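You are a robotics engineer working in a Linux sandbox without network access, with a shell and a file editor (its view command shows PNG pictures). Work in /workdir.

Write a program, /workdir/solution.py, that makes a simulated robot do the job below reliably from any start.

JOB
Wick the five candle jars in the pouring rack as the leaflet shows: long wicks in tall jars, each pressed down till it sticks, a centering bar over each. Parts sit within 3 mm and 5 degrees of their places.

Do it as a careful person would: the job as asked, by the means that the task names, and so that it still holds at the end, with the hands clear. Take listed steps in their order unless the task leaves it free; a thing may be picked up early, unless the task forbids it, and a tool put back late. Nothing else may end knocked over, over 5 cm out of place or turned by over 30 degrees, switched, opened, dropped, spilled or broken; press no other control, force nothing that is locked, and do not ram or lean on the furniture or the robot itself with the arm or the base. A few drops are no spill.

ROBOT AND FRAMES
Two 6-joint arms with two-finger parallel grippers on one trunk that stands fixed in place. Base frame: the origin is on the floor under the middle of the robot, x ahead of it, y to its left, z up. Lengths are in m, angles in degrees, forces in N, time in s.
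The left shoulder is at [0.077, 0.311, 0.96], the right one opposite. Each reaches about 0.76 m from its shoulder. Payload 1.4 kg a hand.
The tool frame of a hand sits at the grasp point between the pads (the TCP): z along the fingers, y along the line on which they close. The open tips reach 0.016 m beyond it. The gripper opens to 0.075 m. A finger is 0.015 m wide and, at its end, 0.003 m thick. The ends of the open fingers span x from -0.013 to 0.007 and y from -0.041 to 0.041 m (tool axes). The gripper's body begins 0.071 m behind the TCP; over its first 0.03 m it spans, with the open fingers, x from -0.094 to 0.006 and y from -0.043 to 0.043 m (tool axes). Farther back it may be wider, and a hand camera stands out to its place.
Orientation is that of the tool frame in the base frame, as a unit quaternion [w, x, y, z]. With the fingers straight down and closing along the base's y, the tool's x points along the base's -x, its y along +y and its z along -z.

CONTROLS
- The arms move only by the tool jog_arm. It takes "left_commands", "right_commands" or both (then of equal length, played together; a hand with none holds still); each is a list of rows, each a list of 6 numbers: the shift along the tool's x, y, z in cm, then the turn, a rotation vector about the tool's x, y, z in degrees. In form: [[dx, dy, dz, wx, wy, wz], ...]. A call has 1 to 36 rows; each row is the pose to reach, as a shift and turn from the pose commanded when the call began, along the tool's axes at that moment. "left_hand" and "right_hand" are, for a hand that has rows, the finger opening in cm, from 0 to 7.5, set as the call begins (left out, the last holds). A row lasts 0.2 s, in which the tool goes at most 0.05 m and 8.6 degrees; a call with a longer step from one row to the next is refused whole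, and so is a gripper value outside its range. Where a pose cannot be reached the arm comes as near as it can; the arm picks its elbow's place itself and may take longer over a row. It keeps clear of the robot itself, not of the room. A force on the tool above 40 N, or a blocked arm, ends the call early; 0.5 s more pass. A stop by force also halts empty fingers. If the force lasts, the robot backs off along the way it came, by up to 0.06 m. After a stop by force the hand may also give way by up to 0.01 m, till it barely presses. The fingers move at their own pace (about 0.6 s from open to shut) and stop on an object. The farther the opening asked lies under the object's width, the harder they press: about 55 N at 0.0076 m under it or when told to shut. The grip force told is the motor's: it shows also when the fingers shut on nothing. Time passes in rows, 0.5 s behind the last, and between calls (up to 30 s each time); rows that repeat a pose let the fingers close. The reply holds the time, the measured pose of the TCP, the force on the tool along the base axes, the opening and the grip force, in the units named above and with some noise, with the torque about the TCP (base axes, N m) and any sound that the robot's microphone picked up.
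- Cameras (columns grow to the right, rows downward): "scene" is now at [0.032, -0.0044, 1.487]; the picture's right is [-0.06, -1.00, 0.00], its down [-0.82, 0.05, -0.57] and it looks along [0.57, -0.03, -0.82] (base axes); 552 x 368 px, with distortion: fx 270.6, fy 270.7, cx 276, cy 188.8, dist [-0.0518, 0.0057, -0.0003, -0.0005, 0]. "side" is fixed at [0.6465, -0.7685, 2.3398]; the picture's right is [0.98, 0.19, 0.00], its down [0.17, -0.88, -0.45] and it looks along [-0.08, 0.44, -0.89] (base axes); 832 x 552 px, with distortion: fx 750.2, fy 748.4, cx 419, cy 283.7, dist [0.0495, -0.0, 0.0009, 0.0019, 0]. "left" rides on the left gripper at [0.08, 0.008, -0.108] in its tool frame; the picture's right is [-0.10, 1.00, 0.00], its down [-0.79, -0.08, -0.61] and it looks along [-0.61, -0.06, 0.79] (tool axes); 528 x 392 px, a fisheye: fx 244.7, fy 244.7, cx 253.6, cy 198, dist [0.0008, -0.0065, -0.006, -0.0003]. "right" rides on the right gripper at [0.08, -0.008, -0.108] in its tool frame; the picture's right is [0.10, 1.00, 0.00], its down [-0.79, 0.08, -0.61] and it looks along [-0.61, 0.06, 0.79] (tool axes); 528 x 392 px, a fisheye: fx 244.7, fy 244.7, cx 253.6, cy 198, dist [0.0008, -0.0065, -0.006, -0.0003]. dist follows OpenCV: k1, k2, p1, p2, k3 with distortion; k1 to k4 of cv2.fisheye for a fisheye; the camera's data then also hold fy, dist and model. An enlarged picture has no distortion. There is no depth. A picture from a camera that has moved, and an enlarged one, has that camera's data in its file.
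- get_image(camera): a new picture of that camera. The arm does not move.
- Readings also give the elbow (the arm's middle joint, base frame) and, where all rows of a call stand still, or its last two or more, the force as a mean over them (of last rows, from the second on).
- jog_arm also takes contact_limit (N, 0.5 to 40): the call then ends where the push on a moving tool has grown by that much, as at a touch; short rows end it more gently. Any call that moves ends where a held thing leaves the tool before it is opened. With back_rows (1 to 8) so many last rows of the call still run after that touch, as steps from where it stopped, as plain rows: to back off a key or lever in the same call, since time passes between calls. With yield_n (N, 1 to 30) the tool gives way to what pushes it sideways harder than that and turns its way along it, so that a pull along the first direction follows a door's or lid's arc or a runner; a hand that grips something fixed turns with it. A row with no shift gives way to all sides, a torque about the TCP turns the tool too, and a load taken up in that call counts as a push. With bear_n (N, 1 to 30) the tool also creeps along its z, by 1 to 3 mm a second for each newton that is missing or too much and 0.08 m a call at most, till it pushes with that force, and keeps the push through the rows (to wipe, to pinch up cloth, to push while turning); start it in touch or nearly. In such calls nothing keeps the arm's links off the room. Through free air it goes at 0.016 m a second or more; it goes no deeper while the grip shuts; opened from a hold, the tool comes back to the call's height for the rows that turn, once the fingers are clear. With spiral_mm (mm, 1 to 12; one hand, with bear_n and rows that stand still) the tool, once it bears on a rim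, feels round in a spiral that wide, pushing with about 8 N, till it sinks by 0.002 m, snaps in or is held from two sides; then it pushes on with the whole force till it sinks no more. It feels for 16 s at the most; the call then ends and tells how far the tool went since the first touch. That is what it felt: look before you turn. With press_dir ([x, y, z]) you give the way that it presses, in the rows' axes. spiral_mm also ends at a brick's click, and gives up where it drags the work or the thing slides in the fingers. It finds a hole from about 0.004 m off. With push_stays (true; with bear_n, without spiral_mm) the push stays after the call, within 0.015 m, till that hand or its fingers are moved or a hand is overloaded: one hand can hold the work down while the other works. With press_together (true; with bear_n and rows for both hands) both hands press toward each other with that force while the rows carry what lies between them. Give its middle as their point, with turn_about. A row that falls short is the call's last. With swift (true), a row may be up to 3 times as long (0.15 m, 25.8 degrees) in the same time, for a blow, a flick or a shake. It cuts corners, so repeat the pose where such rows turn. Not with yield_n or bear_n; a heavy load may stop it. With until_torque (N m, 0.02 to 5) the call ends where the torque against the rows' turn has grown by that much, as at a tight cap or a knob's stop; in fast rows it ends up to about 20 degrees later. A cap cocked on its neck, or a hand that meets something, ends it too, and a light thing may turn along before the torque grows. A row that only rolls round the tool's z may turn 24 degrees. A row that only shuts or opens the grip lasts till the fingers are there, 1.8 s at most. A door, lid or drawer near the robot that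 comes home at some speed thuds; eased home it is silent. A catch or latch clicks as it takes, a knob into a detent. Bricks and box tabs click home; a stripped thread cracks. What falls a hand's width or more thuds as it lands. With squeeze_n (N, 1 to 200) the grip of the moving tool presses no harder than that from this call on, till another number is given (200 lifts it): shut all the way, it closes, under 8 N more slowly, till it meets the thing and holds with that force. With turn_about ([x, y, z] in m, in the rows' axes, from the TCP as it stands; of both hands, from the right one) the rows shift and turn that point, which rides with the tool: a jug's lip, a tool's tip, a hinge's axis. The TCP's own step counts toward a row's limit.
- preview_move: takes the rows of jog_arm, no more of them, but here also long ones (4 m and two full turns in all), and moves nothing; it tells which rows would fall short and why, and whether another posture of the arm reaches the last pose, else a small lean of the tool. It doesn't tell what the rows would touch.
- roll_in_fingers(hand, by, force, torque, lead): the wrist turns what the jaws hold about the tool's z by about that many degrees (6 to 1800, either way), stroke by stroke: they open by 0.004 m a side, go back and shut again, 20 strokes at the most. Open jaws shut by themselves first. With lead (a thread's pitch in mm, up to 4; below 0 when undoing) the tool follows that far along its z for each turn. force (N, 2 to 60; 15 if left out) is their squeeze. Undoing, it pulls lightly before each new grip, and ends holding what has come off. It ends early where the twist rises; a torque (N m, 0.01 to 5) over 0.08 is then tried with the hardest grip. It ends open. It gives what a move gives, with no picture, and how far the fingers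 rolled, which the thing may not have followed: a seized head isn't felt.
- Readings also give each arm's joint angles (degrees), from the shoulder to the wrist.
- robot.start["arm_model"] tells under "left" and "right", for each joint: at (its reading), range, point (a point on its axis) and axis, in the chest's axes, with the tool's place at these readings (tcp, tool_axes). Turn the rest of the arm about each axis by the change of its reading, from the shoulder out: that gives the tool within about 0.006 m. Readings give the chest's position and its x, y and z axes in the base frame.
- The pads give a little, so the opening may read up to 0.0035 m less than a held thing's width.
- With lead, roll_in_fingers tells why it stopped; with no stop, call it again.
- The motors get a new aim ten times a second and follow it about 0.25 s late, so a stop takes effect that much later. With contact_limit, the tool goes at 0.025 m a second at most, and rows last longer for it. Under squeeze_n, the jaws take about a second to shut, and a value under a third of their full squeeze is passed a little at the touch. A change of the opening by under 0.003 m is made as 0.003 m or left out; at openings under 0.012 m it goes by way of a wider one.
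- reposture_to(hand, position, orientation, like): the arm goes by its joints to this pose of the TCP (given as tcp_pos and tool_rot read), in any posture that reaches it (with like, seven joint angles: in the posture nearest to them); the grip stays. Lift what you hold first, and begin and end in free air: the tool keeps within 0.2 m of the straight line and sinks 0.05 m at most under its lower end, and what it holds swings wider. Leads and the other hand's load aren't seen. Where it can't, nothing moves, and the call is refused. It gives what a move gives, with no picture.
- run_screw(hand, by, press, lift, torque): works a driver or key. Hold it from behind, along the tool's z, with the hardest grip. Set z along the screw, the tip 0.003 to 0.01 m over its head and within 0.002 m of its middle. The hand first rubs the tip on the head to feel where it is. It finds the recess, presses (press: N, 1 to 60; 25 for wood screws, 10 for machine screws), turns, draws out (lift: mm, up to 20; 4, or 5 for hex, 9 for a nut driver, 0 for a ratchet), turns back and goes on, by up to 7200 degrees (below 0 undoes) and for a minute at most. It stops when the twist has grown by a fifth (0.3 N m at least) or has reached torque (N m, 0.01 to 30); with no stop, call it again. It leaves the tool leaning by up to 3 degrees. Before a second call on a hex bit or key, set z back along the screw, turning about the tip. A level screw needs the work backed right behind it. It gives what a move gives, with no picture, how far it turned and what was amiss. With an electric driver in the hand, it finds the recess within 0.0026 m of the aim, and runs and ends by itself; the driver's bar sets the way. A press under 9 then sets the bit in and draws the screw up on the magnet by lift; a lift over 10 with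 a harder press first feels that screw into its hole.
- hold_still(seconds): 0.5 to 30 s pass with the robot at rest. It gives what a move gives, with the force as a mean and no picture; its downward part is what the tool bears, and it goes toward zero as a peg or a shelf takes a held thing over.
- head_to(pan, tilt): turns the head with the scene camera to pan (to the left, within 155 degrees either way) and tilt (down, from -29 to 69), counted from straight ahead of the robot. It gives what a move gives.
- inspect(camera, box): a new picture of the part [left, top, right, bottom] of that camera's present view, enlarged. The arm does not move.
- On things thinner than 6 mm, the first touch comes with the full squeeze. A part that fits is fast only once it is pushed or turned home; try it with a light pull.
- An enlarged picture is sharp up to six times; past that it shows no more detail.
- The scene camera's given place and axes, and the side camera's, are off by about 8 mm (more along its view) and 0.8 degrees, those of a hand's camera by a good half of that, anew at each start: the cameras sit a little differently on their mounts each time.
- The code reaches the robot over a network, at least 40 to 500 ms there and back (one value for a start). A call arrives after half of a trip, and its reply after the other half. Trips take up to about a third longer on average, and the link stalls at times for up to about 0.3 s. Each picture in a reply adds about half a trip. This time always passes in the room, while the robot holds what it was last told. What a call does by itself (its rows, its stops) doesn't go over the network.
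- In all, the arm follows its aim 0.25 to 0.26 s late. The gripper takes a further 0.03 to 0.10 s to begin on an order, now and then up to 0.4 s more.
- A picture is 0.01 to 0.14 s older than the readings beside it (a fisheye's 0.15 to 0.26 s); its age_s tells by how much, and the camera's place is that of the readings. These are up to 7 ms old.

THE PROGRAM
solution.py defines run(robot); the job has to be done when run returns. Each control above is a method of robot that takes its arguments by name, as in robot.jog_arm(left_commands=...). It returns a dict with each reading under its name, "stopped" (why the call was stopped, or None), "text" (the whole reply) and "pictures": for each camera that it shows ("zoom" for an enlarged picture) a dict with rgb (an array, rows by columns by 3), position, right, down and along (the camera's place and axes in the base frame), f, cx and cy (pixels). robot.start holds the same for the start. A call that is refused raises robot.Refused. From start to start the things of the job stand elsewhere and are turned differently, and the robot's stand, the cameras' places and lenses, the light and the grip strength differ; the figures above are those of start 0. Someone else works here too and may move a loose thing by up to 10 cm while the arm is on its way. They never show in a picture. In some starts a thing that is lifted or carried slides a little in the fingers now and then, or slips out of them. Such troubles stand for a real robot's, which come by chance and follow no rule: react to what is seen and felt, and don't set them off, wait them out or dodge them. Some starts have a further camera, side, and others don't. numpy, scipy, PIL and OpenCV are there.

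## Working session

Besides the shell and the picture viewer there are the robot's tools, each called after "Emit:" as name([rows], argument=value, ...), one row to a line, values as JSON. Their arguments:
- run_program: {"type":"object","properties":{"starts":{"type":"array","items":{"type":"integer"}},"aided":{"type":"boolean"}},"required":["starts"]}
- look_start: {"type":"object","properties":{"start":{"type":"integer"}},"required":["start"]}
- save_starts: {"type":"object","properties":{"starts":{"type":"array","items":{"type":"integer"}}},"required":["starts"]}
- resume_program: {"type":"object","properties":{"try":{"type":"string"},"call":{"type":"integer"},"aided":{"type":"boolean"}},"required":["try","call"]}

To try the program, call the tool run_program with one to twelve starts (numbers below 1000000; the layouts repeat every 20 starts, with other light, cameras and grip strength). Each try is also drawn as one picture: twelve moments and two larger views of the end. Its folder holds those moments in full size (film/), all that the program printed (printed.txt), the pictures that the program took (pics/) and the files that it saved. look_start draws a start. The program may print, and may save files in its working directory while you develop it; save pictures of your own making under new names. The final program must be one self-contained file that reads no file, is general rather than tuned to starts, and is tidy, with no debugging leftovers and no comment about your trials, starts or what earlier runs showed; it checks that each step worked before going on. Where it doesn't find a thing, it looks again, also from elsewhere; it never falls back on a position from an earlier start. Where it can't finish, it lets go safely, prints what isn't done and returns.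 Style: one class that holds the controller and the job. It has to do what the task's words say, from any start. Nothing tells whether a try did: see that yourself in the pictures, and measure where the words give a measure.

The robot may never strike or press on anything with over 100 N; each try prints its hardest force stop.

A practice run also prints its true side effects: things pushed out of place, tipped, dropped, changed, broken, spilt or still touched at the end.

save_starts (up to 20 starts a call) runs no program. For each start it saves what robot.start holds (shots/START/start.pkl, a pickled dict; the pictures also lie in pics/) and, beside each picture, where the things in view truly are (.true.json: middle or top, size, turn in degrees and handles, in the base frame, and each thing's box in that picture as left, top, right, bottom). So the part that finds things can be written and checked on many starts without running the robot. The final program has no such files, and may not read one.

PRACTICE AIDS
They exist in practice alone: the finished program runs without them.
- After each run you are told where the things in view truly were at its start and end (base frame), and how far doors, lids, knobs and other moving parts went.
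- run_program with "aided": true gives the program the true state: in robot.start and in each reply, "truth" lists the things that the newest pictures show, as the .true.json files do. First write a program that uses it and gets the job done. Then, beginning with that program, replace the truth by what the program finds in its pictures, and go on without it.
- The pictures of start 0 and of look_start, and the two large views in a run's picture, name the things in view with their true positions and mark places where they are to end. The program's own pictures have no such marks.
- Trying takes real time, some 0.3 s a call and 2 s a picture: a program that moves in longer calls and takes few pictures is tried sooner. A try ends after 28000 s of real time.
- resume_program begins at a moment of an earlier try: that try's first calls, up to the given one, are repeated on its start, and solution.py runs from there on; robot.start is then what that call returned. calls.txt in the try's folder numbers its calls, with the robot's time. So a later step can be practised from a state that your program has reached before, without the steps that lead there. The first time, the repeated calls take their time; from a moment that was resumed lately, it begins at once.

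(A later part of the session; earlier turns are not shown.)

```bash
cd /workdir && cat src/f_find.py src/g_plan.py src/h_handle.py
```

```text
    # ------------------------------------------------------------ finding

    def look_over(self, hand, middle, half, distances):
        """A picture of a patch of the bench, from a side from which it wasn't seen before."""
        arm = self.arms[hand]
        patch = middle + np.array(list(itertools.product(*[np.linspace(-h, h, 5) for h in half], (0, 0.06))))
        tools = self.vantages(hand, middle + UP * 0.02, distances, (0, 10, 20, 30), height=0.15)
        if not len(tools):
            return None
        cameras, tips = tools @ arm.mount, project(arm.lens, arm.mount, np.zeros(3))
        pixels = np.array([project(arm.lens, camera, patch) for camera in cameras])
        shown = (np.abs(pixels - [arm.lens["cx"], arm.lens["cy"]]) < LENS_FIELD).all(2) & (pixels[..., 1] < tips[1])
        sights = unit(middle - cameras[:, :3, 3])
        earlier = [sight for spot, sight in self.looked_at if np.linalg.norm(spot - middle) < 0.06]
        novelty = np.min([np.linalg.norm(sights - sight, axis=1) for sight in earlier] + [0 * sights[:, 0] + 0.7], axis=0)
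        joints = self.joints_for(hand, np.r_[tools, self.where(hand)[None]])[0]
        score = (4 * shown.mean(1) + 3 * novelty - 2 * np.linalg.norm(middle - cameras[:, :3, 3], axis=1)
                 - np.abs(np.arccos(-sights[:, 2]) - 30 * DEG) - 0.1 * np.abs(joints[:-1] - joints[-1]).max(1))
        self.looked_at.append((middle, sights[score.argmax()]))
        self.set_opening(hand, 0.075)
        self.travel(hand, tools[score.argmax()])
        return self.look(hand, patch)

    def scan(self, view, camera, part, pose, shifts, shrink):
        """How well a part's outline fits, and at how many points, as it is shifted over the bench."""
        seen = self.seen_edges(view, camera, part, pose, None)
        if len(seen.points) < 15:
            return np.zeros(len(shifts)), 0
        every = 1 + len(seen.points) // (60 if part.grips else 150)
        moves = self.pixel_slopes(view, camera, pose, seen.points[::every])[:, :, :2].astype(np.float32)
        pixels = seen.pixels[::every, None].astype(np.float32) + shifts @ moves.swapaxes(1, 2)
        return outline_scores(view, pixels, seen.normals[::every], shrink), seen.share

    def likely_poses(self, view, part, poses, reach, pitch, shrink, count):
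        """The best-fitting of the given poses, each shifted by up to `reach`; none close to a better one."""
        camera, shifts, found = self.camera(view.hand)[0], square_grid(reach, pitch), []
        for pose in poses:
            scores, share = self.scan(view, camera, part, pose, shifts, shrink)
            for _ in range(2):
                best = shifts[scores.argmax()]
                found.append((scores.max() * min(1, share + 0.3), shifted(pose, [*best, 0])))
                scores[np.abs(shifts - best).max(1) < 0.02] = 0
        chosen = []
        for score, pose in sorted(found, key=lambda option: -option[0]):
            middle = carry(pose, UP * part.height / 2)
            if len(chosen) < count and score > 0.15 and all(np.linalg.norm(middle - other) > 0.015 for _, other, _ in chosen):
                chosen.append((pose, middle, score))
        return [(pose, score) for pose, _, score in chosen]

    def find_rack(self, hand, middle):
        """Look for the rack round a point of the bench and enter it. Tells whether it was found."""
        view = self.look_over(hand, middle, (0.16, 0.32), (0.42, 0.46, 0.5))
        if view is None:
            return False
        rack, camera = self.rack or new_part("rack"), self.camera(hand)[0]
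        poses = [level_frame(middle + [*shift, height], yaw * DEG) for shift in square_grid(0.12, 0.12)
                 for height in (-0.02, 0, 0.02) for yaw in range(0, 180, 3)]
        spread = np.diag(np.repeat([0.012, 2.5 * DEG], 3) ** 2)
        fits = [self.match(view, camera, rack, pose, spread, self.screens(but=rack))
                for pose, _ in self.likely_poses(view, rack, poses, 0.06, 0.005, 4, 6)]
        fit = max(filter(None, fits), key=lambda fit: fit.quality * min(1, fit.share + 0.3), default=None)
        if fit is None or fit.quality < FAIR_FIT:
            return False
        yaw = yaw_of(fit.pose)
        if self.rack is not None and np.cos(yaw - yaw_of(self.where(rack))) < 0:
            yaw, fit.pose = yaw + np.pi, fit.pose @ level_frame((0, 0, 0), np.pi)
        self.add_part(rack, level_frame([*fit.pose[:2, 3], BOARD], yaw), [0.05, 0.05, 0.2 * MM, 0.1 * DEG, 0.1 * DEG, 0.2])
        self.absorb(hand, rack, fit)
        self.rack = rack
        return True

    def find_board(self):
        """Find the board under the rack, from its edges in the pictures of both hands."""
        board, middle, views = new_part("board"), self.where(self.rack)[:3, 3] * [1, 1, 0] + [-0.06, 0, BOARD], []
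        for hand, side in (("right", -1), ("left", 1)):
            view = self.look_over(hand, middle + [0, side * 0.24, 0], (0.22, 0.22), (0.42, 0.46, 0.5))
            if view is not None:
                views.append((view, self.camera(hand)[0]))
        shifts, best = square_grid(0.02, 0.002), (0, None)
        for shift, yaw in itertools.product(square_grid(0.12, 0.04), np.arange(-3, 3.1, 1) * DEG):
            pose = level_frame(middle + [*shift, 0], yaw)
            scores = sum(np.multiply(*self.scan(view, camera, board, pose, shifts, 2)) for view, camera in views)
            best = max(best, (np.max(scores), shifted(pose, [*shifts[np.argmax(scores)], 0])), key=lambda option: option[0])
        self.board_score = best[0]
        if best[0] < 0.1:
            return False
        self.add_part(board, best[1], [2 * MM, 2 * MM, 0.1 * MM, 0.05 * DEG, 0.05 * DEG, 0.5 * DEG])
        self.board = board
        return True

    def edge_gap(self, point):
        """How far a point lies inside the board's edge (below 0: outside)."""
        return (BOARD_HALF - np.abs(carry(inverse(self.where(self.board)), point)[:2])).min()

    def claim_edges(self, view, parts):
        """Mark the edges of known parts in a view, so that they don't count for another part."""
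        camera = self.camera(view.hand)[0]
        for part in parts:
            seen = self.seen_edges(view, camera, part, self.where(part), self.screens(but=part))
            along = seen.normals[:, ::-1] * [1, -1] * view.picture["f"] / 100
            ends = np.stack([seen.pixels - along, seen.pixels + along], axis=1)
            cv2.polylines(view.free, list(np.round(ends).astype(np.int32)), False, 0, 3)
        view.maps = {}

    def fit_guess(self, view, model, pose, anyhow):
        """Fit a part near a guessed pose; away from the board's edge it lies flat, unless `anyhow`."""
        gap = self.edge_gap(carry(pose, UP * model.height / 2))
        askew = 8 * DEG < tilt_of(pose) < 60 * DEG
        flat = abs(gap) > 0.04 and not anyhow
        if (flat and askew) or gap < -0.1:
            return None
        spread = [2.5 * MM, 2.5 * MM, 1.2 * MM, 0.7 * DEG, 0.7 * DEG, 4 * DEG] if flat else [4 * MM] * 3 + [6 * DEG] * 3
        camera, lowest = self.camera(view.hand)[0], carry(pose, model.skin)[:, 2].min()
        if gap < 0.01 and not anyhow:
            sight = carry(pose, UP * model.height / 2) - camera[:3, 3]
            pose = shifted(pose, sight / sight[2] * ((TABLE if gap < -0.01 or askew else BOARD - 0.004) - lowest))
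        return self.match(view, camera, model, pose, np.diag(spread) ** 2, self.screens())

    def guesses(self, view, kind, middle, anyhow):
        """Fits of parts of a kind that may lie in a view of the bench round `middle`."""
        fits = []
        for model, (roll, yaws) in itertools.product(self.models[kind], attitudes(kind)):
            poses = [resting(model, turn(UP * yaw * DEG) @ turn([roll * DEG, 0, 0]), middle + [*shift, 0])
                     for yaw in yaws for shift in square_grid(0.11, 0.11)]
            fits += [self.fit_guess(view, model, pose, anyhow)
                     for pose, _ in self.likely_poses(view, model, poses, 0.055, 0.002, 3, 4 if roll else 7)]
        return list(filter(None, fits))

    def find_parts(self, view, kinds, middle, anyhow):
        """Enter the new parts that a view shows, each after a closer look."""
        hand, camera = view.hand, self.camera(view.hand)[0]
        self.claim_edges(view, self.in_view())
        fits = sum((self.guesses(view, kind, middle, anyhow) for kind in kinds), [])
        for _ in range(12):
            fits = sorted((fit for fit in fits if merit(view, fit) > 0.45), key=lambda fit: -merit(view, fit))
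            if not fits:
                break
            sights = unit(np.array([carry(fit.pose, UP * fit.part.height / 2) for fit in fits]) - camera[:3, 3])
            same = np.linalg.norm(sights - sights[0], axis=1) < 3 * DEG
            rivals, fits = list(itertools.compress(fits, same))[:8], list(itertools.compress(fits, ~same))
            close = self.look(hand, np.vstack([carry(fit.pose, fit.part.skin) for fit in rivals]))
            self.claim_edges(close, self.in_view())
            rivals = [self.refine(close, self.camera(hand)[0], fit.part, fit.pose, fit.expected, fit.spread, 6,
                                  self.screens()) for fit in rivals]
            best = max(filter(None, rivals), key=lambda fit: merit(close, fit), default=None)
            if best is not None and merit(close, best) > 0.6:
                self.claim_edges(view, [self.enter(hand, best, merit(close, best))])

    def enter(self, hand, fit, belief):
        """Enter a newly found part, in place of the nearest lost one of its kind."""
        part = copy.copy(fit.part)
        part.belief = belief
        ghosts = [ghost for ghost in self.parts if ghost.lost and ghost.kind == part.kind]
        if ghosts:
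            ghost = min(ghosts, key=lambda ghost: np.linalg.norm((self.where(ghost) - fit.pose)[:3, 3]))
            part.states = ghost.states
            self.drop_part(ghost)
        self.add_part(part, fit.pose, 2 * np.sqrt(np.diag(fit.spread)))
        self.absorb(hand, part, fit)
        self.rest_on_bench(part)
        if part.round:
            level = inverse(part.pose)[:2, 2]
            part.pose = part.pose @ level_frame((0, 0, 0), np.arctan2(level[1], level[0]))
        return part

    def in_view(self):
        """The things whose places are known."""
        return [part for part in self.parts if not part.lost]

    def lacking(self):
        """The kinds of which fewer parts are known than the job takes."""
        return [kind for kind in KINDS if sum(part.kind == kind for part in self.in_view()) < len(LEAFLET_ORDER)]

    def tiles(self):
        """The middles of patches that cover the board and its surroundings, right side first."""
        spots = [(-1, -1), (-1, -3), (1, -3), (1, -1), (1, 1), (1, 3), (-1, 3), (-1, 1)]
        return list(carry(self.where(self.board), [(0.115 * x, 0.11 * y, 0) for x, y in spots]))

    def search_patch(self, middle, kinds, anyhow):
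        for hand in HANDS[::1 if middle[1] > self.where(self.board)[1, 3] else -1]:
            view = self.look_over(hand, middle, (0.15, 0.15), (0.36, 0.42))
            if view is not None:
                self.review(view)
                self.find_parts(view, kinds or self.lacking(), middle, anyhow)
                return

    def review(self, view):
        """Check on the known things that a view shows."""
        for part in self.in_view():
            if part is not self.board and part.parent not in HANDS and self.track(view, part) is False:
                if self.observe(view.hand, [part], wide=True)[0] is False:
                    self.lose(part)

    def lose(self, part):
        """A part is not where it was. Till it is found again, its old place is still avoided."""
        part.lost = True

    def survey(self):
        """Find the rack, learn the arms' errors on it, and find the board and the parts."""
        for hand in HANDS:
            self.calibrate_camera(hand)
        self.park("left")
        spots = itertools.product(((0.52, 0), (0.48, -0.1), (0.48, 0.1)), HANDS[::-1])
        if not any(self.find_rack(hand, np.array([*spot, BOARD])) for spot, hand in spots):
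            raise Trouble("the rack was not found")
        for hand in HANDS[::-1]:
            self.study_rack(hand, 6)
        if not any(self.find_board() for _ in range(3)):
            raise Trouble("the board was not found")
        for middle in self.tiles():
            self.search_patch(middle, KINDS, False)

    # ------------------------------------------------------------ planning

    def rate_holds(self, hand, part, pose, tools, opening, rise, obstacles):
        """For each grip: the cost of holding the part with it at `pose`, and the tool's pose."""
        options = (pose @ symmetries(part))[None] @ tools[:, None]
        flat = options.reshape(-1, 4, 4)
        cost = np.full(len(flat), np.inf)
        index = np.nonzero(flat[:, 2, 2] < -np.cos(75 * DEG))[0]
        room = np.minimum(self.joints_for(hand, flat[index])[1],
                          self.joints_for(hand, shifted(flat[index], UP * rise))[1])
        index, room = index[room > 2 * DEG], room[room > 2 * DEG]
        corners = hand_corners(opening)
        above, before = self.room_gaps(carry(flat[index], corners), pose[0, 3])
        tips = corners[:, 2] > 0
        gap = np.minimum(above[:, ~tips].min(1), before.min(1) + 0.005)
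        fine = (above[:, tips].min(1) > 1.2 * MM) & (gap > 3 * MM)
        index, room = index[fine], room[fine]
        gap = np.minimum(gap[fine], hand_gaps(flat[index], opening, obstacles, 0.016))
        lean = np.arccos(-flat[index, 2, 2].clip(-1, 1))
        cost[index] = np.where(gap > 2.5 * MM, 0, np.inf) + (
            2 * np.maximum(1 - room / (12 * DEG), 0) ** 2 + 5 * np.maximum(1 - gap / 0.016, 0) ** 3
            + (lean / (50 * DEG)) ** 2)
        cost = cost.reshape(options.shape[:2])
        best = cost.argmin(1)
        return cost.min(1), options[np.arange(len(best)), best]

    def holds(self, part, pose, rise):
        """For each hand and kind of grip, the costs and tool poses of `rate_holds`."""
        obstacles = self.obstacles(but=[part])
        return {(hand, number): self.rate_holds(hand, part, pose, way.tools, way.width + OPEN_BY,
                                                rise, obstacles)
                for hand in HANDS for number, way in enumerate(part.grips)}

    @staticmethod
    def best_move(part, first, second):
        """The cheapest way to take a part with one of the first holds to one of the second."""
        (hand, number), total = min(((key, first[key][0] + second[key][0] + part.grips[key[1]].cost)
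                                     for key in first), key=lambda option: option[1].min())
        best = total.argmin()
        return SimpleNamespace(cost=total[best], hand=hand, width=part.grips[number].width,
                               tool=first[hand, number][1][best])

    def free_spots(self, part, count):
        """Places on the board with room to put a part down, the handiest first."""
        grid = np.array(list(itertools.product(np.linspace(-1, 1, 12), np.linspace(-1, 1, 30), [0])))
        spots = carry(self.where(self.board), grid * (np.r_[BOARD_HALF, 0] - 0.04))
        others = self.obstacles(but=[part, self.board])
        room = cKDTree(others[:, :2]).query(spots[:, :2])[0] - np.abs(part.skin[:, :2]).max()
        reach = np.max([np.linalg.norm((spots - arm.points[0])[:, :2], axis=1)
                        for arm in self.arms.values()], axis=0)
        score = np.minimum(room, 0.045) - 0.25 * np.maximum(reach - 0.45, 0)
        chosen = []
        for spot in spots[np.argsort(-score)][room[np.argsort(-score)] > 0.012]:
            if len(chosen) < count and all(np.linalg.norm(spot - other) > 0.045 for other in chosen):
                chosen.append(spot)
        return chosen

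    def laid_down(self, part, attitude, count):
        """Poses in which a part could be put down on the board, turned as `attitude`."""
        lowest = (part.skin @ attitude.T)[:, 2].min()
        middle = attitude @ (UP * part.height / 2) * [1, 1, 0]
        round_one = part.kind != "bar" and attitude[2, 2] > 0.999
        yaws = [0] if round_one else np.arange(0, 180 if attitude[2, 2] > 0.999 else 360, 22.5) * DEG
        return [level_frame(spot - UP * lowest, yaw) @ frame(-middle, attitude)
                for spot in self.free_spots(part, count) for yaw in yaws]

    def plan_move(self, part, goal, rise):
        """The next move that takes a part towards a goal: straight there, or to the board first."""
        here = self.holds(part, self.where(part), PICK_RISE)
        there = self.holds(part, goal, rise)
        best = self.best_move(part, here, there)
        best.stop = None
        if best.cost > STOP_COST + 1:
            for stop in self.laid_down(part, np.eye(3), 5):
                halfway = self.holds(part, stop, PICK_RISE)
                move = self.best_move(part, here, halfway)
                move.cost += STOP_COST + self.best_move(part, halfway, there).cost
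                move.stop = stop
                best = min(best, move, key=lambda option: option.cost)
        return best

    def seat(self, kind, station):
        """Where a part of this kind belongs, in the frame of the rack."""
        height = {"jar": 0, "wick": RECESS_FLOOR, "bar": JAR_HEIGHT[LEAFLET_ORDER[station]] - BAR_UNDERSIDE}
        return level_frame(ring_seat(station) + UP * (RACK_PLATE + height[kind]), np.pi / 2)

    @staticmethod
    def way_in(kind, station):
        """How far a part goes down from where it first meets its seat."""
        size = LEAFLET_ORDER[station]
        return {"jar": RING_TOP - RACK_PLATE, "wick": JAR_HEIGHT[size] - RECESS_FLOOR,
                "bar": WICK_HEIGHT[size] + RECESS_FLOOR - JAR_HEIGHT[size]}[kind]

    # ------------------------------------------------------------ handling

    def study_rack(self, hand, count):
        """Look at the rack from widely differing postures, to learn the arm's errors."""
        arm, visited = self.arms[hand], []
        for number in range(count):
            rack = self.where(self.rack)
            seats = sorted((carry(rack, ring_seat(k)) for k in range(5)),
                           key=lambda seat: np.linalg.norm(seat - arm.points[0]))
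            target = seats[1 + number % 2]
            tools = self.vantages(hand, target, (0.3, 0.36), (-10, 5, 20, 35), height=0.17)
            joints = self.joints_for(hand, tools)[0] * [2, 1, 1, 1.5, 2, 0.6]
            if visited:
                best = np.min([np.linalg.norm(joints - old, axis=1) for old in visited], axis=0).argmax()
            else:
                best = np.argmin(np.abs(joints[:, 4:]).sum(1) + tools[:, 2, 2])
            visited.append(joints[best])
            self.travel(hand, tools[best])
            self.observe(hand, [self.rack])

    def pick(self, move, part):
        hand, arm = move.hand, self.arms[move.hand]
        hold = inverse(self.where(part)) @ move.tool
        up = unit(UP - move.tool[:3, 1] * move.tool[2, 1])
        self.set_opening(hand, move.width + OPEN_BY)
        self.travel(hand, shifted(move.tool, up * PICK_RISE))
        for rise in (0.7 * PICK_RISE, 0):
            if not self.observe(hand, [part])[0]:
                raise Trouble(f"the {part.name} is not where it was")
            self.align(hand, shifted(self.where(part) @ hold, up * rise), 1.2 * MM, 2 * MM)
        self.observe(hand, [part])
        self.align(hand, self.where(part) @ hold, 0.8 * MM, 1.2 * MM)
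        self.set_opening(hand, 0, squeeze_n=40)
        if not -3.6 * MM < arm.opening - move.width < 2 * MM or arm.opening < 0.5 * MM:
            raise Trouble(f"the fingers missed the {part.name}")
        self.attach(part, hand)
        arm.holding, arm.held_width = part, arm.opening
        self.loosen(part, np.repeat([0.7 * MM, 1.5 * DEG], 3))
        self.steer(hand, shifted(self.where(hand), up * 0.025))
        if not self.observe(hand, [part])[0]:
            raise Trouble(f"the {part.name} is not seen in the {hand} hand")

    def release(self, hand, rise):
        arm = self.arms[hand]
        part, tool = arm.holding, self.where(hand)
        self.attach(part, None)
        self.loosen(part, np.repeat([0.7 * MM, 1.0 * DEG], 3))
        arm.holding = None
        self.set_opening(hand, arm.held_width + OPEN_BY + MM)
        self.steer(hand, shifted(tool, rise * unit(UP - tool[:3, 1] * tool[2, 1])))

    def tool_for(self, hand, part, pose, rise):
        """The best pose in which the hand can bring what it holds to `pose`."""
        cost, tools = self.rate_holds(hand, part, pose, inverse(part.pose)[None],
                                      self.arms[hand].held_width + OPEN_BY, rise, self.obstacles())
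        return tools[0] if np.isfinite(cost[0]) else None

    def put_down(self, hand, part, pose):
        tool = self.tool_for(hand, part, pose, 0.02)
        if tool is None:
            raise Trouble(f"the {part.name} can't be put down as it is held")
        pose = tool @ part.pose
        self.travel(hand, shifted(tool, UP * 0.02))
        self.observe(hand, [part])
        for rise in (0.005, 0):
            self.steer(hand, shifted(pose @ inverse(part.pose), UP * rise))
        self.release(hand, PICK_RISE)
        self.observe(hand, [part])
        self.rest_on_bench(part)

    def post_watch(self, hand, points, busy):
        """Place a hand so that its camera sees from the side where the other hand works."""
        target, worker = points.mean(0), OTHER[hand]
        tools = self.vantages(hand, target, (0.27, 0.33, 0.4), (20, 35, 50, 60))
        if len(tools):
            tools = tools[self.gap_to_other_arm(hand, tools, busy) > 0.035]
        if not len(tools):
            return False
        hidden, eyes = self.screens(), carry(tools, self.arms[hand].mount[None, :3, 3])[:, 0]
        sight = unit(target - self.camera(worker)[0][:3, 3])
        across = np.abs(unit(target - eyes) @ unit(np.cross(UP, sight)))
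        score = (across - 1.5 * np.linalg.norm(target - eyes, axis=1)
                 - 2 * np.array([hidden(eye, points).mean() for eye in eyes]))
        for tool in tools[np.argsort(-score)[:5]]:
            if self.gap_to_other_arm(hand, sum(self.plan_path(hand, tool), [])[::3]).min() > 0.02:
                self.travel(hand, tool)
                return True
        return False

    def place_of(self, kind, station, rise=0.0):
        """The world pose of a part that is `rise` above its seat, going by what carries it."""
        pose = self.where(self.rack) @ self.seat(kind, station)
        placed = self.stations[station]
        if kind == "wick":
            pose[:2, 3] = self.where(placed["jar"])[:2, 3]
        pose = shifted(pose, UP * rise)
        if kind == "bar":
            wick = self.where(placed["wick"])
            along = min(pose[2, 3] + BAR_UNDERSIDE - wick[2, 3], placed["wick"].height)
            pose[:2, 3] = carry(wick, UP * along)[:2]
        return pose

    def insert(self, hand, part, station):
        kind, placed, arm = part.kind, self.stations[station], self.arms[hand]
        depth = self.way_in(kind, station)
        tool = self.tool_for(hand, part, self.place_of(kind, station), depth + 0.01)
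        if tool is None:
            raise Trouble(f"the {part.name} can't be put in as it is held")
        spin = inverse(self.place_of(kind, station)) @ tool @ part.pose

        def aim(rise):
            return self.place_of(kind, station, rise) @ spin @ inverse(part.pose)

        def survey(hands):
            for eye in hands:
                points = np.vstack([self.outline_of(each) for each in [part, *placed.values()]]
                                   + [carry(self.place_of("jar", station), RING_ZONE)])
                self.observe(eye, [self.rack, *placed.values(), part], points)

        def risen():
            return self.where(part)[2, 3] - self.place_of(kind, station)[2, 3]

        def lower(rise, push=0.0):
            miss = self.steer(hand, aim(rise), push, pace=0.004, rest=1)
            self.trim_by(hand, miss, np.repeat([0.4, 0, 0.3], [2, 1, 3]) * (push == 0))

        self.travel(hand, aim(depth + 0.015))
        survey([hand])
        mouth = self.place_of(kind, station, depth)[:3, 3]
        points = np.vstack([circle_edge(JAR_RADIUS + 0.002 if kind == "jar" else 0.004, z, 8, middle=mouth)[:, :3]
                            for z in (0.002, 0.008, 0.014)])
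        hands = [hand] + [OTHER[hand]] * self.post_watch(OTHER[hand], points, [aim(0), aim(depth)])
        self.align(hand, aim(depth + 0.007), 1.5 * MM, 2.5 * MM)
        survey(hands)
        self.align(hand, aim(depth + 0.003), 0.6 * MM)
        survey(hands)
        self.align(hand, aim(depth + 0.003), 0.5 * MM)
        for rise in [depth, depth - 0.003, depth - 0.006, depth / 2, 0.008, 0.004, 0]:
            if rise < risen() - 0.001:
                lower(rise)
                if risen() > rise + 0.003:
                    lower(risen(), part.weight + 2)
                survey(hands)
        lower(0, part.weight + 2)
        survey(hands)
        if kind == "wick":
            self.press_wick(hand, aim, lambda: survey(hands))
        lower(risen(), part.weight + 0.2)
        self.release(hand, PICK_RISE)
        survey(hands)
        placed[kind] = part
```

```bash
cd /workdir && cat dev/log.py dev/h4.py dev/h1.py dev/mk.sh dev/vw.py dev/t10.py dev/vx.py dev/vz.py; ls runs; cat dev/dev_layouts.py; rm -f dev/wide_*.pkl dev/fing.pkl dev/close.pkl
```

```text
# ---- dev logging
import pickle, time, builtins, traceback, os
np.set_printoptions(precision=2,suppress=True,linewidth=220)
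_out=open('out.txt','w');_t0=time.time();_n=[0,0];os.makedirs('views',exist_ok=True);_cur=[None,[]]
def log(*a): builtins.print(*a,file=_out,flush=True)
def f1(v):return '('+' '.join(f'{x:.1f}' for x in v)+')'
def pstr(T): return f"{f1(T[:3,3]*1000)} t{tilt_of(T)/DEG:.1f} y{yaw_of(T)/DEG:.1f}"
def _flush():
    v,fits=_cur
    if v is not None:
        p=dict(v.picture);p['rgb']=cv2.imencode('.jpg',p['rgb'],[1,96,cv2.IMWRITE_JPEG_SAMPLING_FACTOR,cv2.IMWRITE_JPEG_SAMPLING_FACTOR_444])[1]
        pickle.dump(dict(pic=p,hand=v.hand,fits=fits,snap=v.snap,note=getattr(v,'note',None)),open(f'views/{v.n:04d}.pkl','wb'))
    _cur[:]=[None,[]]
def slim(f):return SimpleNamespace(pose=f.pose,camera=f.camera,points=f.points.astype(np.float32),support=f.support.astype(np.float32),quality=f.quality)
def wrap(name):
    def deco(f):
        old=getattr(CandleWicker,name);setattr(CandleWicker,name,lambda s,*a,**k:f(old,s,*a,**k))
    return deco
def snap(s):
    return dict(state=s.state.copy(),cov=s.covariance.astype(np.float32),parts=[(p.kind,p.size,p.pose,(p.parent if p.parent is None or isinstance(p.parent,str) else [i for i,q in enumerate(s.parts) if q is p.parent][0]),p.states,p.lost,p.play) for p in s.parts],arms={h:(a.reading,a.opening) for h,a in s.arms.items()})
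@wrap('new_view')
def _(old,s,hand,picture):
    _flush();v=old(s,hand,picture);_n[1]+=1;v.n=_n[1];v.snap=snap(s);_cur[0]=v;log(f"    view {v.n} {hand} f{picture['f']:.0f} grain {v.grain:.3f}");return v
@wrap('track')
def _(old,s,view,part,*a,**k):
    T=s.where(part);rec=[];m=s.match
    def mm(*x):
        f=m(*x);rec.append(f);return f
    s.match=mm
    try:r=old(s,view,part,*a,**k)
    finally:del s.match
    d=twist_between(T,s.where(part))
    for f in rec:
        if f is not None and view is _cur[0]:_cur[1].append((part.kind,part.size,slim(f)))
    if r is not None or part.parent is not None:log(f"      {part.name}: {r}",' '.join('-' if f is None else f'q{f.quality:.2f}/s{f.strain:.0f}/v{f.share:.2f}' for f in rec),'d',f1(d[:3]*1000),f1(d[3:]/DEG),'now',pstr(s.where(part)))
    return r
@wrap('jog')
def _(old,s,hand,commands,**k):
    r=old(s,hand,commands,**k);a=s.arms[hand];d=twist_between(commands[-1],a.reading);R=s.reply
    log(f"    jog {hand} n{len(commands)} {k or ''} t{R['clock']:.0f} at",f1(s.where(hand)[:3,3]*1000),'lag',f1(d[:3]*1000),f1(d[3:]/DEG),'F',f1(R[hand+'_contact_force']),'w',R[hand+'_width'],r or '')
    extra=[l for l in R['text'].split('\n') if l.strip() and not l.startswith(('clock','left','right','chest','head'))]
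    if extra:log('       TEXT',' | '.join(extra)[:400])
    return r
@wrap('steer')
def _(old,s,hand,tool,*a,**k):
    r=old(s,hand,tool,*a,**k);d=twist_between(tool,s.where(hand));log('      err',f1(d[:3]*1000),f1(d[3:]/DEG),'push',*a[:1],'trim',f1(s.arms[hand].trim[:3]*1000));return r
for _name in('travel','park','pick','release','put_down','insert','post_watch','study_rack'):
    def _mk(name):
        @wrap(name)
        def _(old,s,*a,**k):
            log(f"  {name}",*[x if isinstance(x,(str,int)) else getattr(x,'name','') for x in a],f'[{time.time()-_t0:.0f}s]');return old(s,*a,**k)
    _mk(_name)
def arms_report(s):
    for h in HANDS:x=s.state[s.arms[h].states];log(h,x[:10]/DEG,x[10:13]/MM,x[13:16]/DEG,x[TIP]/MM,x[MOUNT]*np.repeat([1000,57.3],3))
class Proxy:
    def __init__(s,r):s._r=r;s.start=r.start;s.Refused=r.Refused;s.n=0
    def __getattr__(s,k):
        f=getattr(s._r,k)
        def g(*a,**kw):
            s.n+=1;r=f(*a,**kw)
            if r.get('truth') and r.get('pictures'):s.truth=r['truth']
            return r
        return g
def checkpoint(s,tag,**extra):
    r=s.robot;s.robot=None;rep=s.reply;s.reply={k:v for k,v in rep.items() if k not in('pictures','truth')}
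    pickle.dump((s.__dict__,extra,r.n),open(f'ck_{tag}.pkl','wb'));s.robot=r;s.reply=rep;log('CHECKPOINT',tag,'call',r.n)
def restore(robot,path):
    d,extra,n=pickle.load(open(path,'rb'));s=CandleWicker.__new__(CandleWicker);s.__dict__.update(d);s.robot=Proxy(robot);s.robot.n=n;return s,extra
@wrap('look_over')
def _(old,s,hand,middle,*a):
    v=old(s,hand,middle,*a);log('  look_over',hand,f1(middle*1000),'none' if v is None else '')
    if v is not None:v.note=middle
    return v
@wrap('enter')
def _(old,s,hand,fit,belief):
    p=old(s,hand,fit,belief);log('    ENTER',p.name,f'{belief:.2f}',pstr(s.where(p)));_cur[1].append((p.kind,p.size,slim(fit)));return p
@wrap('find_rack')
def _(old,s,*a):
    r=old(s,*a);log('    FIND_RACK',r,r and pstr(s.where(s.rack)),f'[{time.time()-_t0:.0f}s]');return r
@wrap('find_board')
def _(old,s,*a):
    r=old(s,*a);log('    FIND_BOARD',r,getattr(s,'board_score',0),r and pstr(s.where(s.board)),f'[{time.time()-_t0:.0f}s]');return r
@wrap('absorb')
def _(old,s,hand,item,fit):
    if isinstance(item,str):log('    fingers',f'q{fit.quality:.2f}');_cur[1].append(('fingers',None,slim(fit)))
    return old(s,hand,item,fit)
def part_of(t):
    n=t['name'];kind=n.split()[-1];size={'short':'short','tall':'tall','long':'tall'}.get(n.split()[0]);p=new_part(kind,size)
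    return p,level_frame([*t['centre'][:2],round(t['foot_top_z'][0]/.011-.18)*.011+.002],t['yaw']*DEG)
def run(robot):
    s=CandleWicker(Proxy(robot));pickle.dump(robot.start,open('start.pkl','wb'))
    try:s.survey()
    except Exception: log(traceback.format_exc())
    _flush();arms_report(s)
    for p in s.parts:log(p.name,pstr(s.where(p)))
    checkpoint(s,'survey')
def truths(s,T):
    for t in s.robot.truth:
        if np.linalg.norm(np.array(t['centre'][:2])-T[:2,3])<.03 and 'rack' not in t['name']:log('   TRUTH',{k:v for k,v in t.items() if k not in('size','box')})
def press_wick(s,hand,aim,survey):
    for F in LEVELS:
        log(' PRESS',F);s.steer(hand,aim(0),F,pace=.006,rest=7);survey();truths(s,aim(0));s.steer(hand,aim(0),.5,pace=.008)
        s.steer(hand,aim(.003),-1.5,pace=.004,rest=2);survey();truths(s,aim(0));s.steer(hand,aim(0),1,pace=.004,rest=1)
CandleWicker.press_wick=press_wick
LEVELS=(3,6,10,15)
def run(robot):
    s=aided_init(robot);STATIONS=(2,1)
    try:
        for h in('right','left'):s.study_rack(h,6)
        arms_report(s);done=[]
        for kind in('jar','wick','bar'):
            checkpoint(s,kind,done=done)
            for k in STATIONS:
                log('=====',kind,k);goal=s.place_of(kind,k);rise=s.way_in(kind,k)+.015
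                opts=[(s.plan_move(p,goal,rise),p) for p in s.parts if p.kind==kind and p.size in(None,LEAFLET_ORDER[k]) and not any(p is d for d in done) and p.plain][:2]
                m,p=min(opts,key=lambda o:o[0].cost)
                while True:
                    log('move',m.hand,m.cost,m.width,m.stop is not None,pstr(m.tool),'lean',-np.arcsin(m.tool[2,0])/DEG)
                    s.pick(m,p)
                    if m.stop is None:break
                    s.put_down(m.hand,p,m.stop);m=s.plan_move(p,goal,rise)
                s.insert(m.hand,p,k);done.append(p);truths(s,goal)
        for h in HANDS:s.park(h)
    except Exception: log(traceback.format_exc())
    _flush();arms_report(s)
    for p in s.parts:log(p.name,pstr(s.where(p)))
#!/bin/bash
# builds main.py from src; solution.py = main.py + optional dev hook
cd /workdir; cat src/[a-z]_*.py > main.py; if [ -n "$1" ]; then cat main.py "$@" > solution.py; fi
if [ -n "$1" ]; then python3 dev/names.py solution.py; fi
import sys;sys.path[:0]=['dev','.']
from t1 import *
def load(run,n):
    d=pickle.load(open(f'runs/{run}/views/{n:04d}.pkl','rb'));d['pic']['rgb']=cv2.imdecode(d['pic']['rgb'],1);return d
if __name__=='__main__':
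    run=sys.argv[1];ims=[];raw='raw' in sys.argv
    for n in [int(a) for a in sys.argv[2:] if a!='raw']:
        d=load(run,n);im=overlay(SimpleNamespace(picture=d['pic']),[] if raw else [f for _,_,f in d['fits']],1.5)
        cv2.putText(im,f"{n} {d['hand']}",(5,25),0,.9,(255,255,0),2);ims.append(im)
    c=min(len(ims),3);k=600 if len(ims)>2 else 790;sheet(ims,'v/a.png',c,k,k)
import copy
_cache={}
def blank(run):
    if run not in _cache:_cache[run]=CandleWicker(SimpleNamespace(start=pickle.load(open(f'runs/{run}/start.pkl','rb'))))
    w=copy.copy(_cache[run]);w.parts=[];w.arms={h:copy.copy(a) for h,a in w.arms.items()};w.stations=[{} for _ in range(5)];w.looked_at=[];return w
def rebuild(run,n):
    d=load(run,n)
    w=blank(run);sn=d['snap'];w.state=sn['state'];w.covariance=sn['cov'].astype(float)
    for k,sz,pose,par,sts,*x in sn['parts']:
        if (k,sz) not in _cache:_cache[k,sz]=new_part(k,sz)
        p=copy.copy(_cache[k,sz]);p.pose,p.parent,p.states=pose,par,sts;w.parts.append(p)
        if x:p.lost,p.play=x
        if k in('rack','board'):setattr(w,k,p)
    for p in w.parts:
        if isinstance(p.parent,int):p.parent=w.parts[p.parent]
    for h in HANDS:w.arms[h].reading,w.arms[h].opening=sn['arms'][h]
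    return w,w.new_view(d['hand'],d['pic']),d
from vw import *
run='011_start11'
for n in (3,4,5,6,7,8,9+2):
    w,v,d=rebuild(run,n);T0=w.where(w.rack);w.parts=[];w.rack=None
    w.look_over=lambda *a:v;t0=time.time()
    lp=w.likely_poses
    def f(*a):
        r=lp(*a);print([(round(float(sc),2),(p[:3,3]*1000).round(),round(yaw_of(p)/DEG)) for p,sc in r[:3]]);return r
    w.likely_poses=f
    print(n,w.find_rack(v.hand,np.array([.52,0,.75])),w.rack and w.where(w.rack)[:3,3],T0[:3,3],time.time()-t0)
from vw import *
run=sys.argv[1];ims=[]
for spec in sys.argv[2:]:
    n,*box=map(int,spec.split(','));im=load(run,n)['pic']['rgb'].astype(np.float32)
    if box:im=im[box[1]:box[3],box[0]:box[2]]
    im=np.log(cv2.GaussianBlur(im,(0,0),.7)+10);lo,hi=np.percentile(im,[1,99]);ims.append(np.clip((im-lo)/(hi-lo)*255,0,255).astype(np.uint8))
sheet(ims,'v/a.png',min(3,len(ims)),520,520,tags=sys.argv[2:])
from vw import *
run=sys.argv[1];ims=[]
for spec in sys.argv[2:]:
    n,*box=map(int,spec.split(','));d=load(run,n);k=5
    im=overlay(SimpleNamespace(picture=d['pic']),[f for _,_,f in d['fits']][-1:],k)
    ims.append(im[box[1]*k:box[3]*k,box[0]*k:box[2]*k])
sheet(ims,'v/a.png',1,1400,420,tags=sys.argv[2:])
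002_start0
003_start0
004_start0
005_start1
005_start14
005_start9
006_start11
007_start11
007_start13
008_start11
008_start13
009_start11
009_start13
010_start0
010_start11
010_start13
011_start0
011_start11
import pickle,json,numpy as np,glob
for s in range(20):
    T={}
    for f in glob.glob(f'shots/{s}/pics/*.true.json'):
        for t in json.load(open(f))['things']:
            T[(t['name'],tuple(t['centre']))]=t
    L=[T[k] for k in sorted(T)]
    r=[t for t in L if 'rack' in t['name']][0]
    w=[t for t in L if 'wick' in t['name']]
    print(s,len(L),'rack',r['centre'][:2],r['yaw'],'wx',sorted(set(t['centre'][0] for t in w)),'wy',''.join(t['name'][0] for t in sorted(w,key=lambda t:t['centre'][1])),min(t['centre'][1] for t in w), [t['tilt'] for t in w if t['tilt']])
    print('    J',' '.join(f"{t['name'][0]}({t['centre'][0]:.2f},{t['centre'][1]:.2f},{t['foot_top_z'][0]:.3f}{',T%d'%t['tilt'] if t['tilt'] else ''})" for t in L if 'jar' in t['name']))
    print('    B',' '.join(f"({t['centre'][0]:.2f},{t['centre'][1]:.2f}{',z%.3f'%t['foot_top_z'][0] if t['foot_top_z'][0]<0.748 else ''}{',T%d'%t['tilt'] if t['tilt'] else ''})" for t in L if 'bar' in t['name']))
```

View /workdir/start0/pics/000_scene.png

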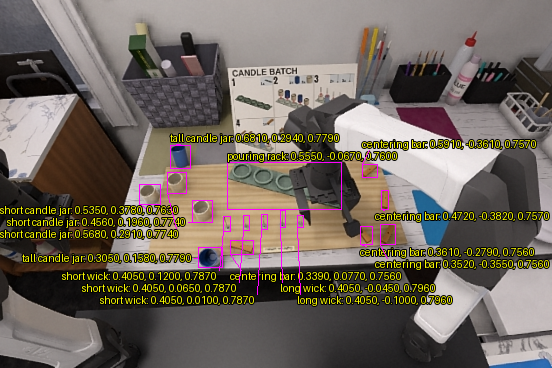

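```bash
cd /workdir && python3 dev/dev_layouts.py; cat dev/t1.py; cat dev/sheet.py; head -c 1500 shots/0/pics/*scene*.true.json
```

```text
0 16 rack [0.555, -0.067] -112.0 wx [0.405] wy llsss -0.1 []
    J s(0.46,0.20,0.750) s(0.54,0.38,0.739) s(0.57,0.29,0.750) t(0.30,0.16,0.735,T23) t(0.68,0.29,0.738,T17)
    B (0.34,0.08) (0.35,-0.35) (0.36,-0.28) (0.47,-0.38) (0.59,-0.36)
1 16 rack [0.545, -0.08] -90.0 wx [0.405] wy llsss -0.15 []
    J s(0.43,0.33,0.739) s(0.48,0.17,0.750) s(0.62,0.29,0.751) t(0.36,0.18,0.750) t(0.52,0.35,0.739)
    B (0.37,-0.36) (0.37,-0.21) (0.46,-0.40) (0.51,-0.32) (0.62,-0.36)
2 16 rack [0.495, -0.08] -90.0 wx [0.355] wy llsss -0.15 []
    J s(0.45,0.34,0.739) s(0.47,0.19,0.750) s(0.63,0.22,0.738,T14) t(0.28,0.02,0.749) t(0.28,0.25,0.749)
    B (0.32,-0.27) (0.39,-0.35) (0.40,-0.43) (0.47,-0.36) (0.55,-0.42)
3 16 rack [0.534, 0.04] 85.0 wx [0.355] wy llsss 0.0 []
    J s(0.29,0.22,0.749) s(0.33,0.47,0.739) s(0.56,0.50,0.739) t(0.41,0.32,0.750) t(0.57,0.42,0.751)
    B (0.30,-0.24) (0.32,-0.13) (0.41,-0.28) (0.41,-0.18) (0.52,-0.24)
4 16 rack [0.495, 0.07] -90.0 wx [0.355] wy llsss 0.0 []
    J s(0.37,0.43,0.750) s(0.51,0.35,0.750) s(0.59,0.47,0.737,T17) t(0.26,0.42,0.734,T26) t(0.29,0.20,0.749)
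    B (0.27,0.07,z0.739,T15) (0.36,-0.18) (0.41,-0.26) (0.49,-0.18) (0.50,-0.26)
5 16 rack [0.595, 0.07] -90.0 wx [0.455] wy llsss 0.0 []
    J s(0.37,0.43,0.749) s(0.52,0.48,0.739) s(0.65,0.33,0.750) t(0.35,0.20,0.736,T21) t(0.49,0.38,0.750)
    B (0.41,-0.20) (0.51,-0.25) (0.51,-0.14) (0.60,-0.26) (0.64,-0.20)
6 16 rack [0.607, 0.022] -91.0 wx [0.405] wy llsss -0.05 []
    J s(0.41,0.44,0.739) s(0.59,0.27,0.750) s(0.63,0.42,0.738,T16) t(0.34,0.23,0.749) t(0.48,0.31,0.750)
    B (0.34,-0.21) (0.43,-0.23) (0.50,-0.33) (0.54,-0.26) (0.62,-0.32)
7 16 rack [0.574, -0.112] 101.0 wx [0.405] wy llsss -0.15 []
    J s(0.34,0.26,0.749) s(0.52,0.18,0.750) s(0.64,0.28,0.751) t(0.42,0.15,0.750) t(0.55,0.32,0.736,T19)
    B (0.29,0.05,z0.739,T180) (0.35,-0.34) (0.46,-0.37) (0.53,-0.43) (0.54,-0.38)
8 16 rack [0.595, 0.02] -90.0 wx [0.455] wy llsss -0.05 []
    J s(0.39,0.38,0.749) s(0.61,0.42,0.739,T15) s(0.66,0.29,0.751) t(0.40,0.02,0.749) t(0.48,0.36,0.750)
    B (0.40,-0.26) (0.41,-0.13) (0.47,-0.31) (0.62,-0.25) (0.68,-0.29)
9 16 rack [0.445, 0.02] -90.0 wx [0.305] wy llsss -0.05 []
    J s(0.43,0.42,0.737,T15) s(0.46,0.33,0.750) s(0.53,0.18,0.751) t(0.24,0.05,0.749) t(0.38,0.32,0.750)
    B (0.27,-0.29) (0.28,-0.19) (0.33,-0.26) (0.44,-0.28) (0.53,-0.25)
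10 16 rack [0.445, -0.03] -90.0 wx [0.305] wy llsss -0.1 []
    J s(0.21,0.19,0.737,T22) s(0.24,0.35,0.749) s(0.52,0.27,0.751) t(0.25,0.07,0.749) t(0.45,0.37,0.736,T16)
    B (0.26,-0.33) (0.37,-0.32) (0.38,0.12) (0.46,-0.27) (0.51,-0.35)
11 16 rack [0.491, 0.02] -99.0 wx [0.305] wy llsss -0.05 []
    J s(0.29,0.38,0.750) s(0.49,0.27,0.750) s(0.52,0.38,0.751) t(0.25,0.18,0.749) t(0.36,0.32,0.750)
    B (0.27,-0.28) (0.35,-0.20) (0.37,-0.28) (0.43,-0.27) (0.53,-0.24)
12 16 rack [0.507, -0.017] 92.0 wx [0.305] wy llsss -0.05 []
    J s(0.21,0.30,0.736,T25) s(0.42,0.43,0.738,T14) s(0.48,0.32,0.750) t(0.32,0.28,0.750) t(0.52,0.44,0.739,T2)
    B (0.28,-0.29) (0.35,-0.24) (0.38,-0.32) (0.41,0.11) (0.47,-0.28)
13 16 rack [0.445, 0.02] -90.0 wx [0.305] wy llsss -0.05 []
    J s(0.40,0.39,0.750) s(0.41,0.28,0.750) s(0.50,0.43,0.739,T15) t(0.24,0.14,0.749) t(0.28,0.45,0.739)
    B (0.22,-0.27,z0.739,T17) (0.29,-0.33) (0.37,-0.22) (0.38,-0.32) (0.48,-0.26)
14 16 rack [0.513, 0.001] 73.0 wx [0.355] wy llsss -0.05 []
    J s(0.29,0.12,0.749) s(0.39,0.45,0.739) s(0.42,0.37,0.750) t(0.49,0.45,0.739) t(0.55,0.29,0.750)
    B (0.28,-0.25,z0.741,T10) (0.30,-0.33) (0.44,-0.30) (0.56,-0.24) (0.58,-0.31)
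15 16 rack [0.445, -0.08] -90.0 wx [0.305] wy llsss -0.15 []
    J s(0.28,0.35,0.739) s(0.30,0.23,0.750) s(0.53,0.03,0.751) t(0.36,0.16,0.750) t(0.40,0.35,0.739)
    B (0.24,-0.14) (0.28,-0.33) (0.33,-0.43) (0.41,-0.41) (0.53,-0.43)
16 16 rack [0.595, 0.02] -90.0 wx [0.455] wy llsss -0.05 []
    J s(0.46,0.44,0.739) s(0.66,0.41,0.735,T22) s(0.68,0.03,0.751) t(0.47,0.35,0.750) t(0.48,0.27,0.750)
    B (0.41,-0.02) (0.42,-0.30) (0.55,-0.24) (0.62,-0.30) (0.66,-0.22)
17 16 rack [0.445, -0.13] -90.0 wx [0.305] wy llsss -0.2 []
    J s(0.36,0.29,0.739) s(0.42,0.12,0.750) s(0.50,0.23,0.750) t(0.24,-0.20,0.749) t(0.27,0.30,0.739)
    B (0.25,-0.36) (0.28,-0.50) (0.39,-0.39) (0.48,-0.38) (0.50,-0.47)
18 16 rack [0.545, -0.08] -90.0 wx [0.405] wy llsss -0.15 []
    J s(0.33,0.15,0.749) s(0.44,0.35,0.739) s(0.68,0.27,0.740,T16) t(0.36,0.28,0.750) t(0.43,0.17,0.750)
    B (0.32,-0.31,z0.739,T11) (0.35,-0.39) (0.43,-0.42) (0.55,-0.41) (0.56,-0.33)
19 16 rack [0.525, -0.097] 79.0 wx [0.355] wy llsss -0.15 []
    J s(0.28,0.13,0.749) s(0.51,0.34,0.739) s(0.62,0.24,0.739,T25) t(0.42,0.32,0.737,T16) t(0.43,0.17,0.750)
    B (0.33,-0.23) (0.35,-0.41) (0.43,-0.32) (0.46,-0.40) (0.55,-0.39)
import sys,pickle,time;sys.path[:0]=['dev','.']
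import main as m;from main import *;from sheet import sheet
np.set_printoptions(precision=2,suppress=True,linewidth=200)
def overlay(view,fits,k=1.5):
    im=cv2.resize(view.picture['rgb'],None,fx=k,fy=k,interpolation=cv2.INTER_CUBIC)
    for f in fits:
        if f is None: continue
        for x,s in zip(project(view.picture,f.camera,f.points),f.support):
            cv2.circle(im,tuple(int(a) for a in np.round(((x+.5)*k-.5)*8)),8,(0,255,0) if s>.4 else (255,0,0),-1,cv2.LINE_AA,3)
    return im
def part_of(t):
    n=t['name'];kind=n.split()[-1];size={'short':'short','tall':'tall','long':'tall'}.get(n.split()[0]);p=new_part(kind,size)
    return p,level_frame([*t['centre'][:2],round(t['foot_top_z'][0]/.011-.18)*.011+.002],t['yaw']*DEG)
def feed(w,l):
    w.reply=l['read']
    for h in HANDS:w.arms[h].opening=l['read'][h+'_width'];w.note_motion(h,w.reading(h))
    return w.new_view(l['h'],l['pic'])
if __name__=='__main__':
  ims=[]
  for run in('005_start1','005_start9','005_start14'):
    st=pickle.load(open(f'runs/{run}/start.pkl','rb'));L=pickle.load(open(f'runs/{run}/log.pkl','rb'))
    w=CandleWicker(SimpleNamespace(start=st))
    a=w.arms['right'];q=np.array([[.3,.4,1.2,.9,1.2,-1.]]);print(backward(a,forward(a,q[0])[0][None]))
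    for t in st['truth']:
        if t['tilt']==0:p,T=part_of(t);w.add_part(p,T,[MM,MM,.1*MM,.1*DEG,.1*DEG,.5*DEG])
    rack=[p for p in w.parts if p.kind=='rack'][0];out=[];t0=time.time()
    for l in L:
        v=feed(w,l)
        if l['tag']=='finger':
            f=w.fit_known(v,l['h'],SimpleNamespace(kind='fingers',edges=np.vstack(finger_edges(l['read'][l['h']+'_width']))));w.absorb(l['h'],l['h'],f)
            print(l['h'],round(f.quality,2),round(f.strain,1),w.state[w.arms[l['h']].states[MOUNT]]*np.repeat([1000,57.3],3))
            if run=='005_start1' and l['h']=='left':ims.append(overlay(v,[f]))
        if l['tag']=='calz':
            f=w.fit_known(v,rack);out.append(f'{f.quality:.2f}/{f.strain:.0f}')
            if f.quality>.5:w.absorb(l['h'],rack,f)
    print(' '.join(out),time.time()-t0)
    for h in HANDS:x=w.state[w.arms[h].states];print(x[:10]/DEG,x[10:13]/MM,x[13:16]/DEG,x[TIP]/MM,x[MOUNT]*np.repeat([1000,57.3],3))
    pickle.dump((w.state,w.covariance,[p.pose for p in w.parts]),open(f'dev/{run}.pkl','wb'))
  sheet(ims,'v/a.png',3,600,600)
import sys,pickle,cv2,numpy as np
def sheet(ims,out,cols=3,w=528,h=528,tags=None):
    cells=[]
    for i,im in enumerate(ims):
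        s=min(w/im.shape[1],h/im.shape[0]);im=cv2.resize(im,None,fx=s,fy=s,interpolation=cv2.INTER_CUBIC if s>1 else cv2.INTER_AREA) if s!=1 else im
        c=np.zeros((h,w,3),np.uint8);c[:im.shape[0],:im.shape[1]]=im[:h,:w,::-1]
        cv2.putText(c,str(tags[i] if tags else i),(4,16),0,0.5,(0,255,255),1);cells.append(c)
    while len(cells)%cols:cells.append(np.zeros((h,w,3),np.uint8))
    cv2.imwrite(out,np.vstack([np.hstack(cells[i:i+cols]) for i in range(0,len(cells),cols)]))
if __name__=='__main__':
    L=pickle.load(open(sys.argv[1],'rb'));idx=[int(a) for a in sys.argv[2:]] or range(len(L))
    sheet([L[i]['pic']['rgb'] for i in idx],'/workdir/v/a.png',tags=[f"{i} {L[i]['tag']}" for i in idx])
{"time_s": 0.0, "things": [{"name": "pouring rack", "centre": [0.555, -0.067, 0.76], "size": [0.39, 0.078, 0.02], "yaw": -112.0, "tilt": 0, "foot_top_z": [0.75, 0.771], "box": [227, 162, 341, 209]}, {"name": "short candle jar", "centre": [0.535, 0.378, 0.763], "size": [0.05, 0.05, 0.048], "yaw": -145.0, "tilt": 0, "foot_top_z": [0.739, 0.787], "box": [139, 184, 160, 204]}, {"name": "centering bar", "centre": [0.591, -0.361, 0.757], "size": [0.066, 0.016, 0.013], "yaw": 127.0, "tilt": 0, "foot_top_z": [0.75, 0.764], "box": [362, 164, 377, 177]}, {"name": "tall candle jar", "centre": [0.681, 0.294, 0.779], "size": [0.05, 0.05, 0.066], "yaw": -68.0, "tilt": 17, "foot_top_z": [0.738, 0.82], "box": [170, 145, 190, 168]}, {"name": "centering bar", "centre": [0.361, -0.279, 0.756], "size": [0.066, 0.016, 0.013], "yaw": 24.0, "tilt": 0, "foot_top_z": [0.75, 0.763], "box": [360, 226, 372, 244]}, {"name": "short candle jar", "centre": [0.456, 0.196, 0.774], "size": [0.05, 0.05, 0.048], "yaw": -131.0, "tilt": 0, "foot_top_z": [0.75, 0.798], "box": [192, 200, 212, 222]}, {"name": "centering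 bar", "centre": [0.472, -0.382, 0.757], "size": [0.066, 0.016, 0.013], "yaw": 162.0, "tilt": 0, "foot_top_z": [0.75, 0.763], "box": [381, 190, 388, 209]}, {"name": "tall candle jar", "centre": [0.305, 0.158, 0.779], "size": [0.05, 0.05, 0.066], "yaw": 50.0, "tilt": 23, "foot_top_z": [0.735, 0.823], "box": [198, 247, 222, 267]}, {"name": "centering bar", "centre": [0.352, -0.355, 0.756], "size": [0.066
```

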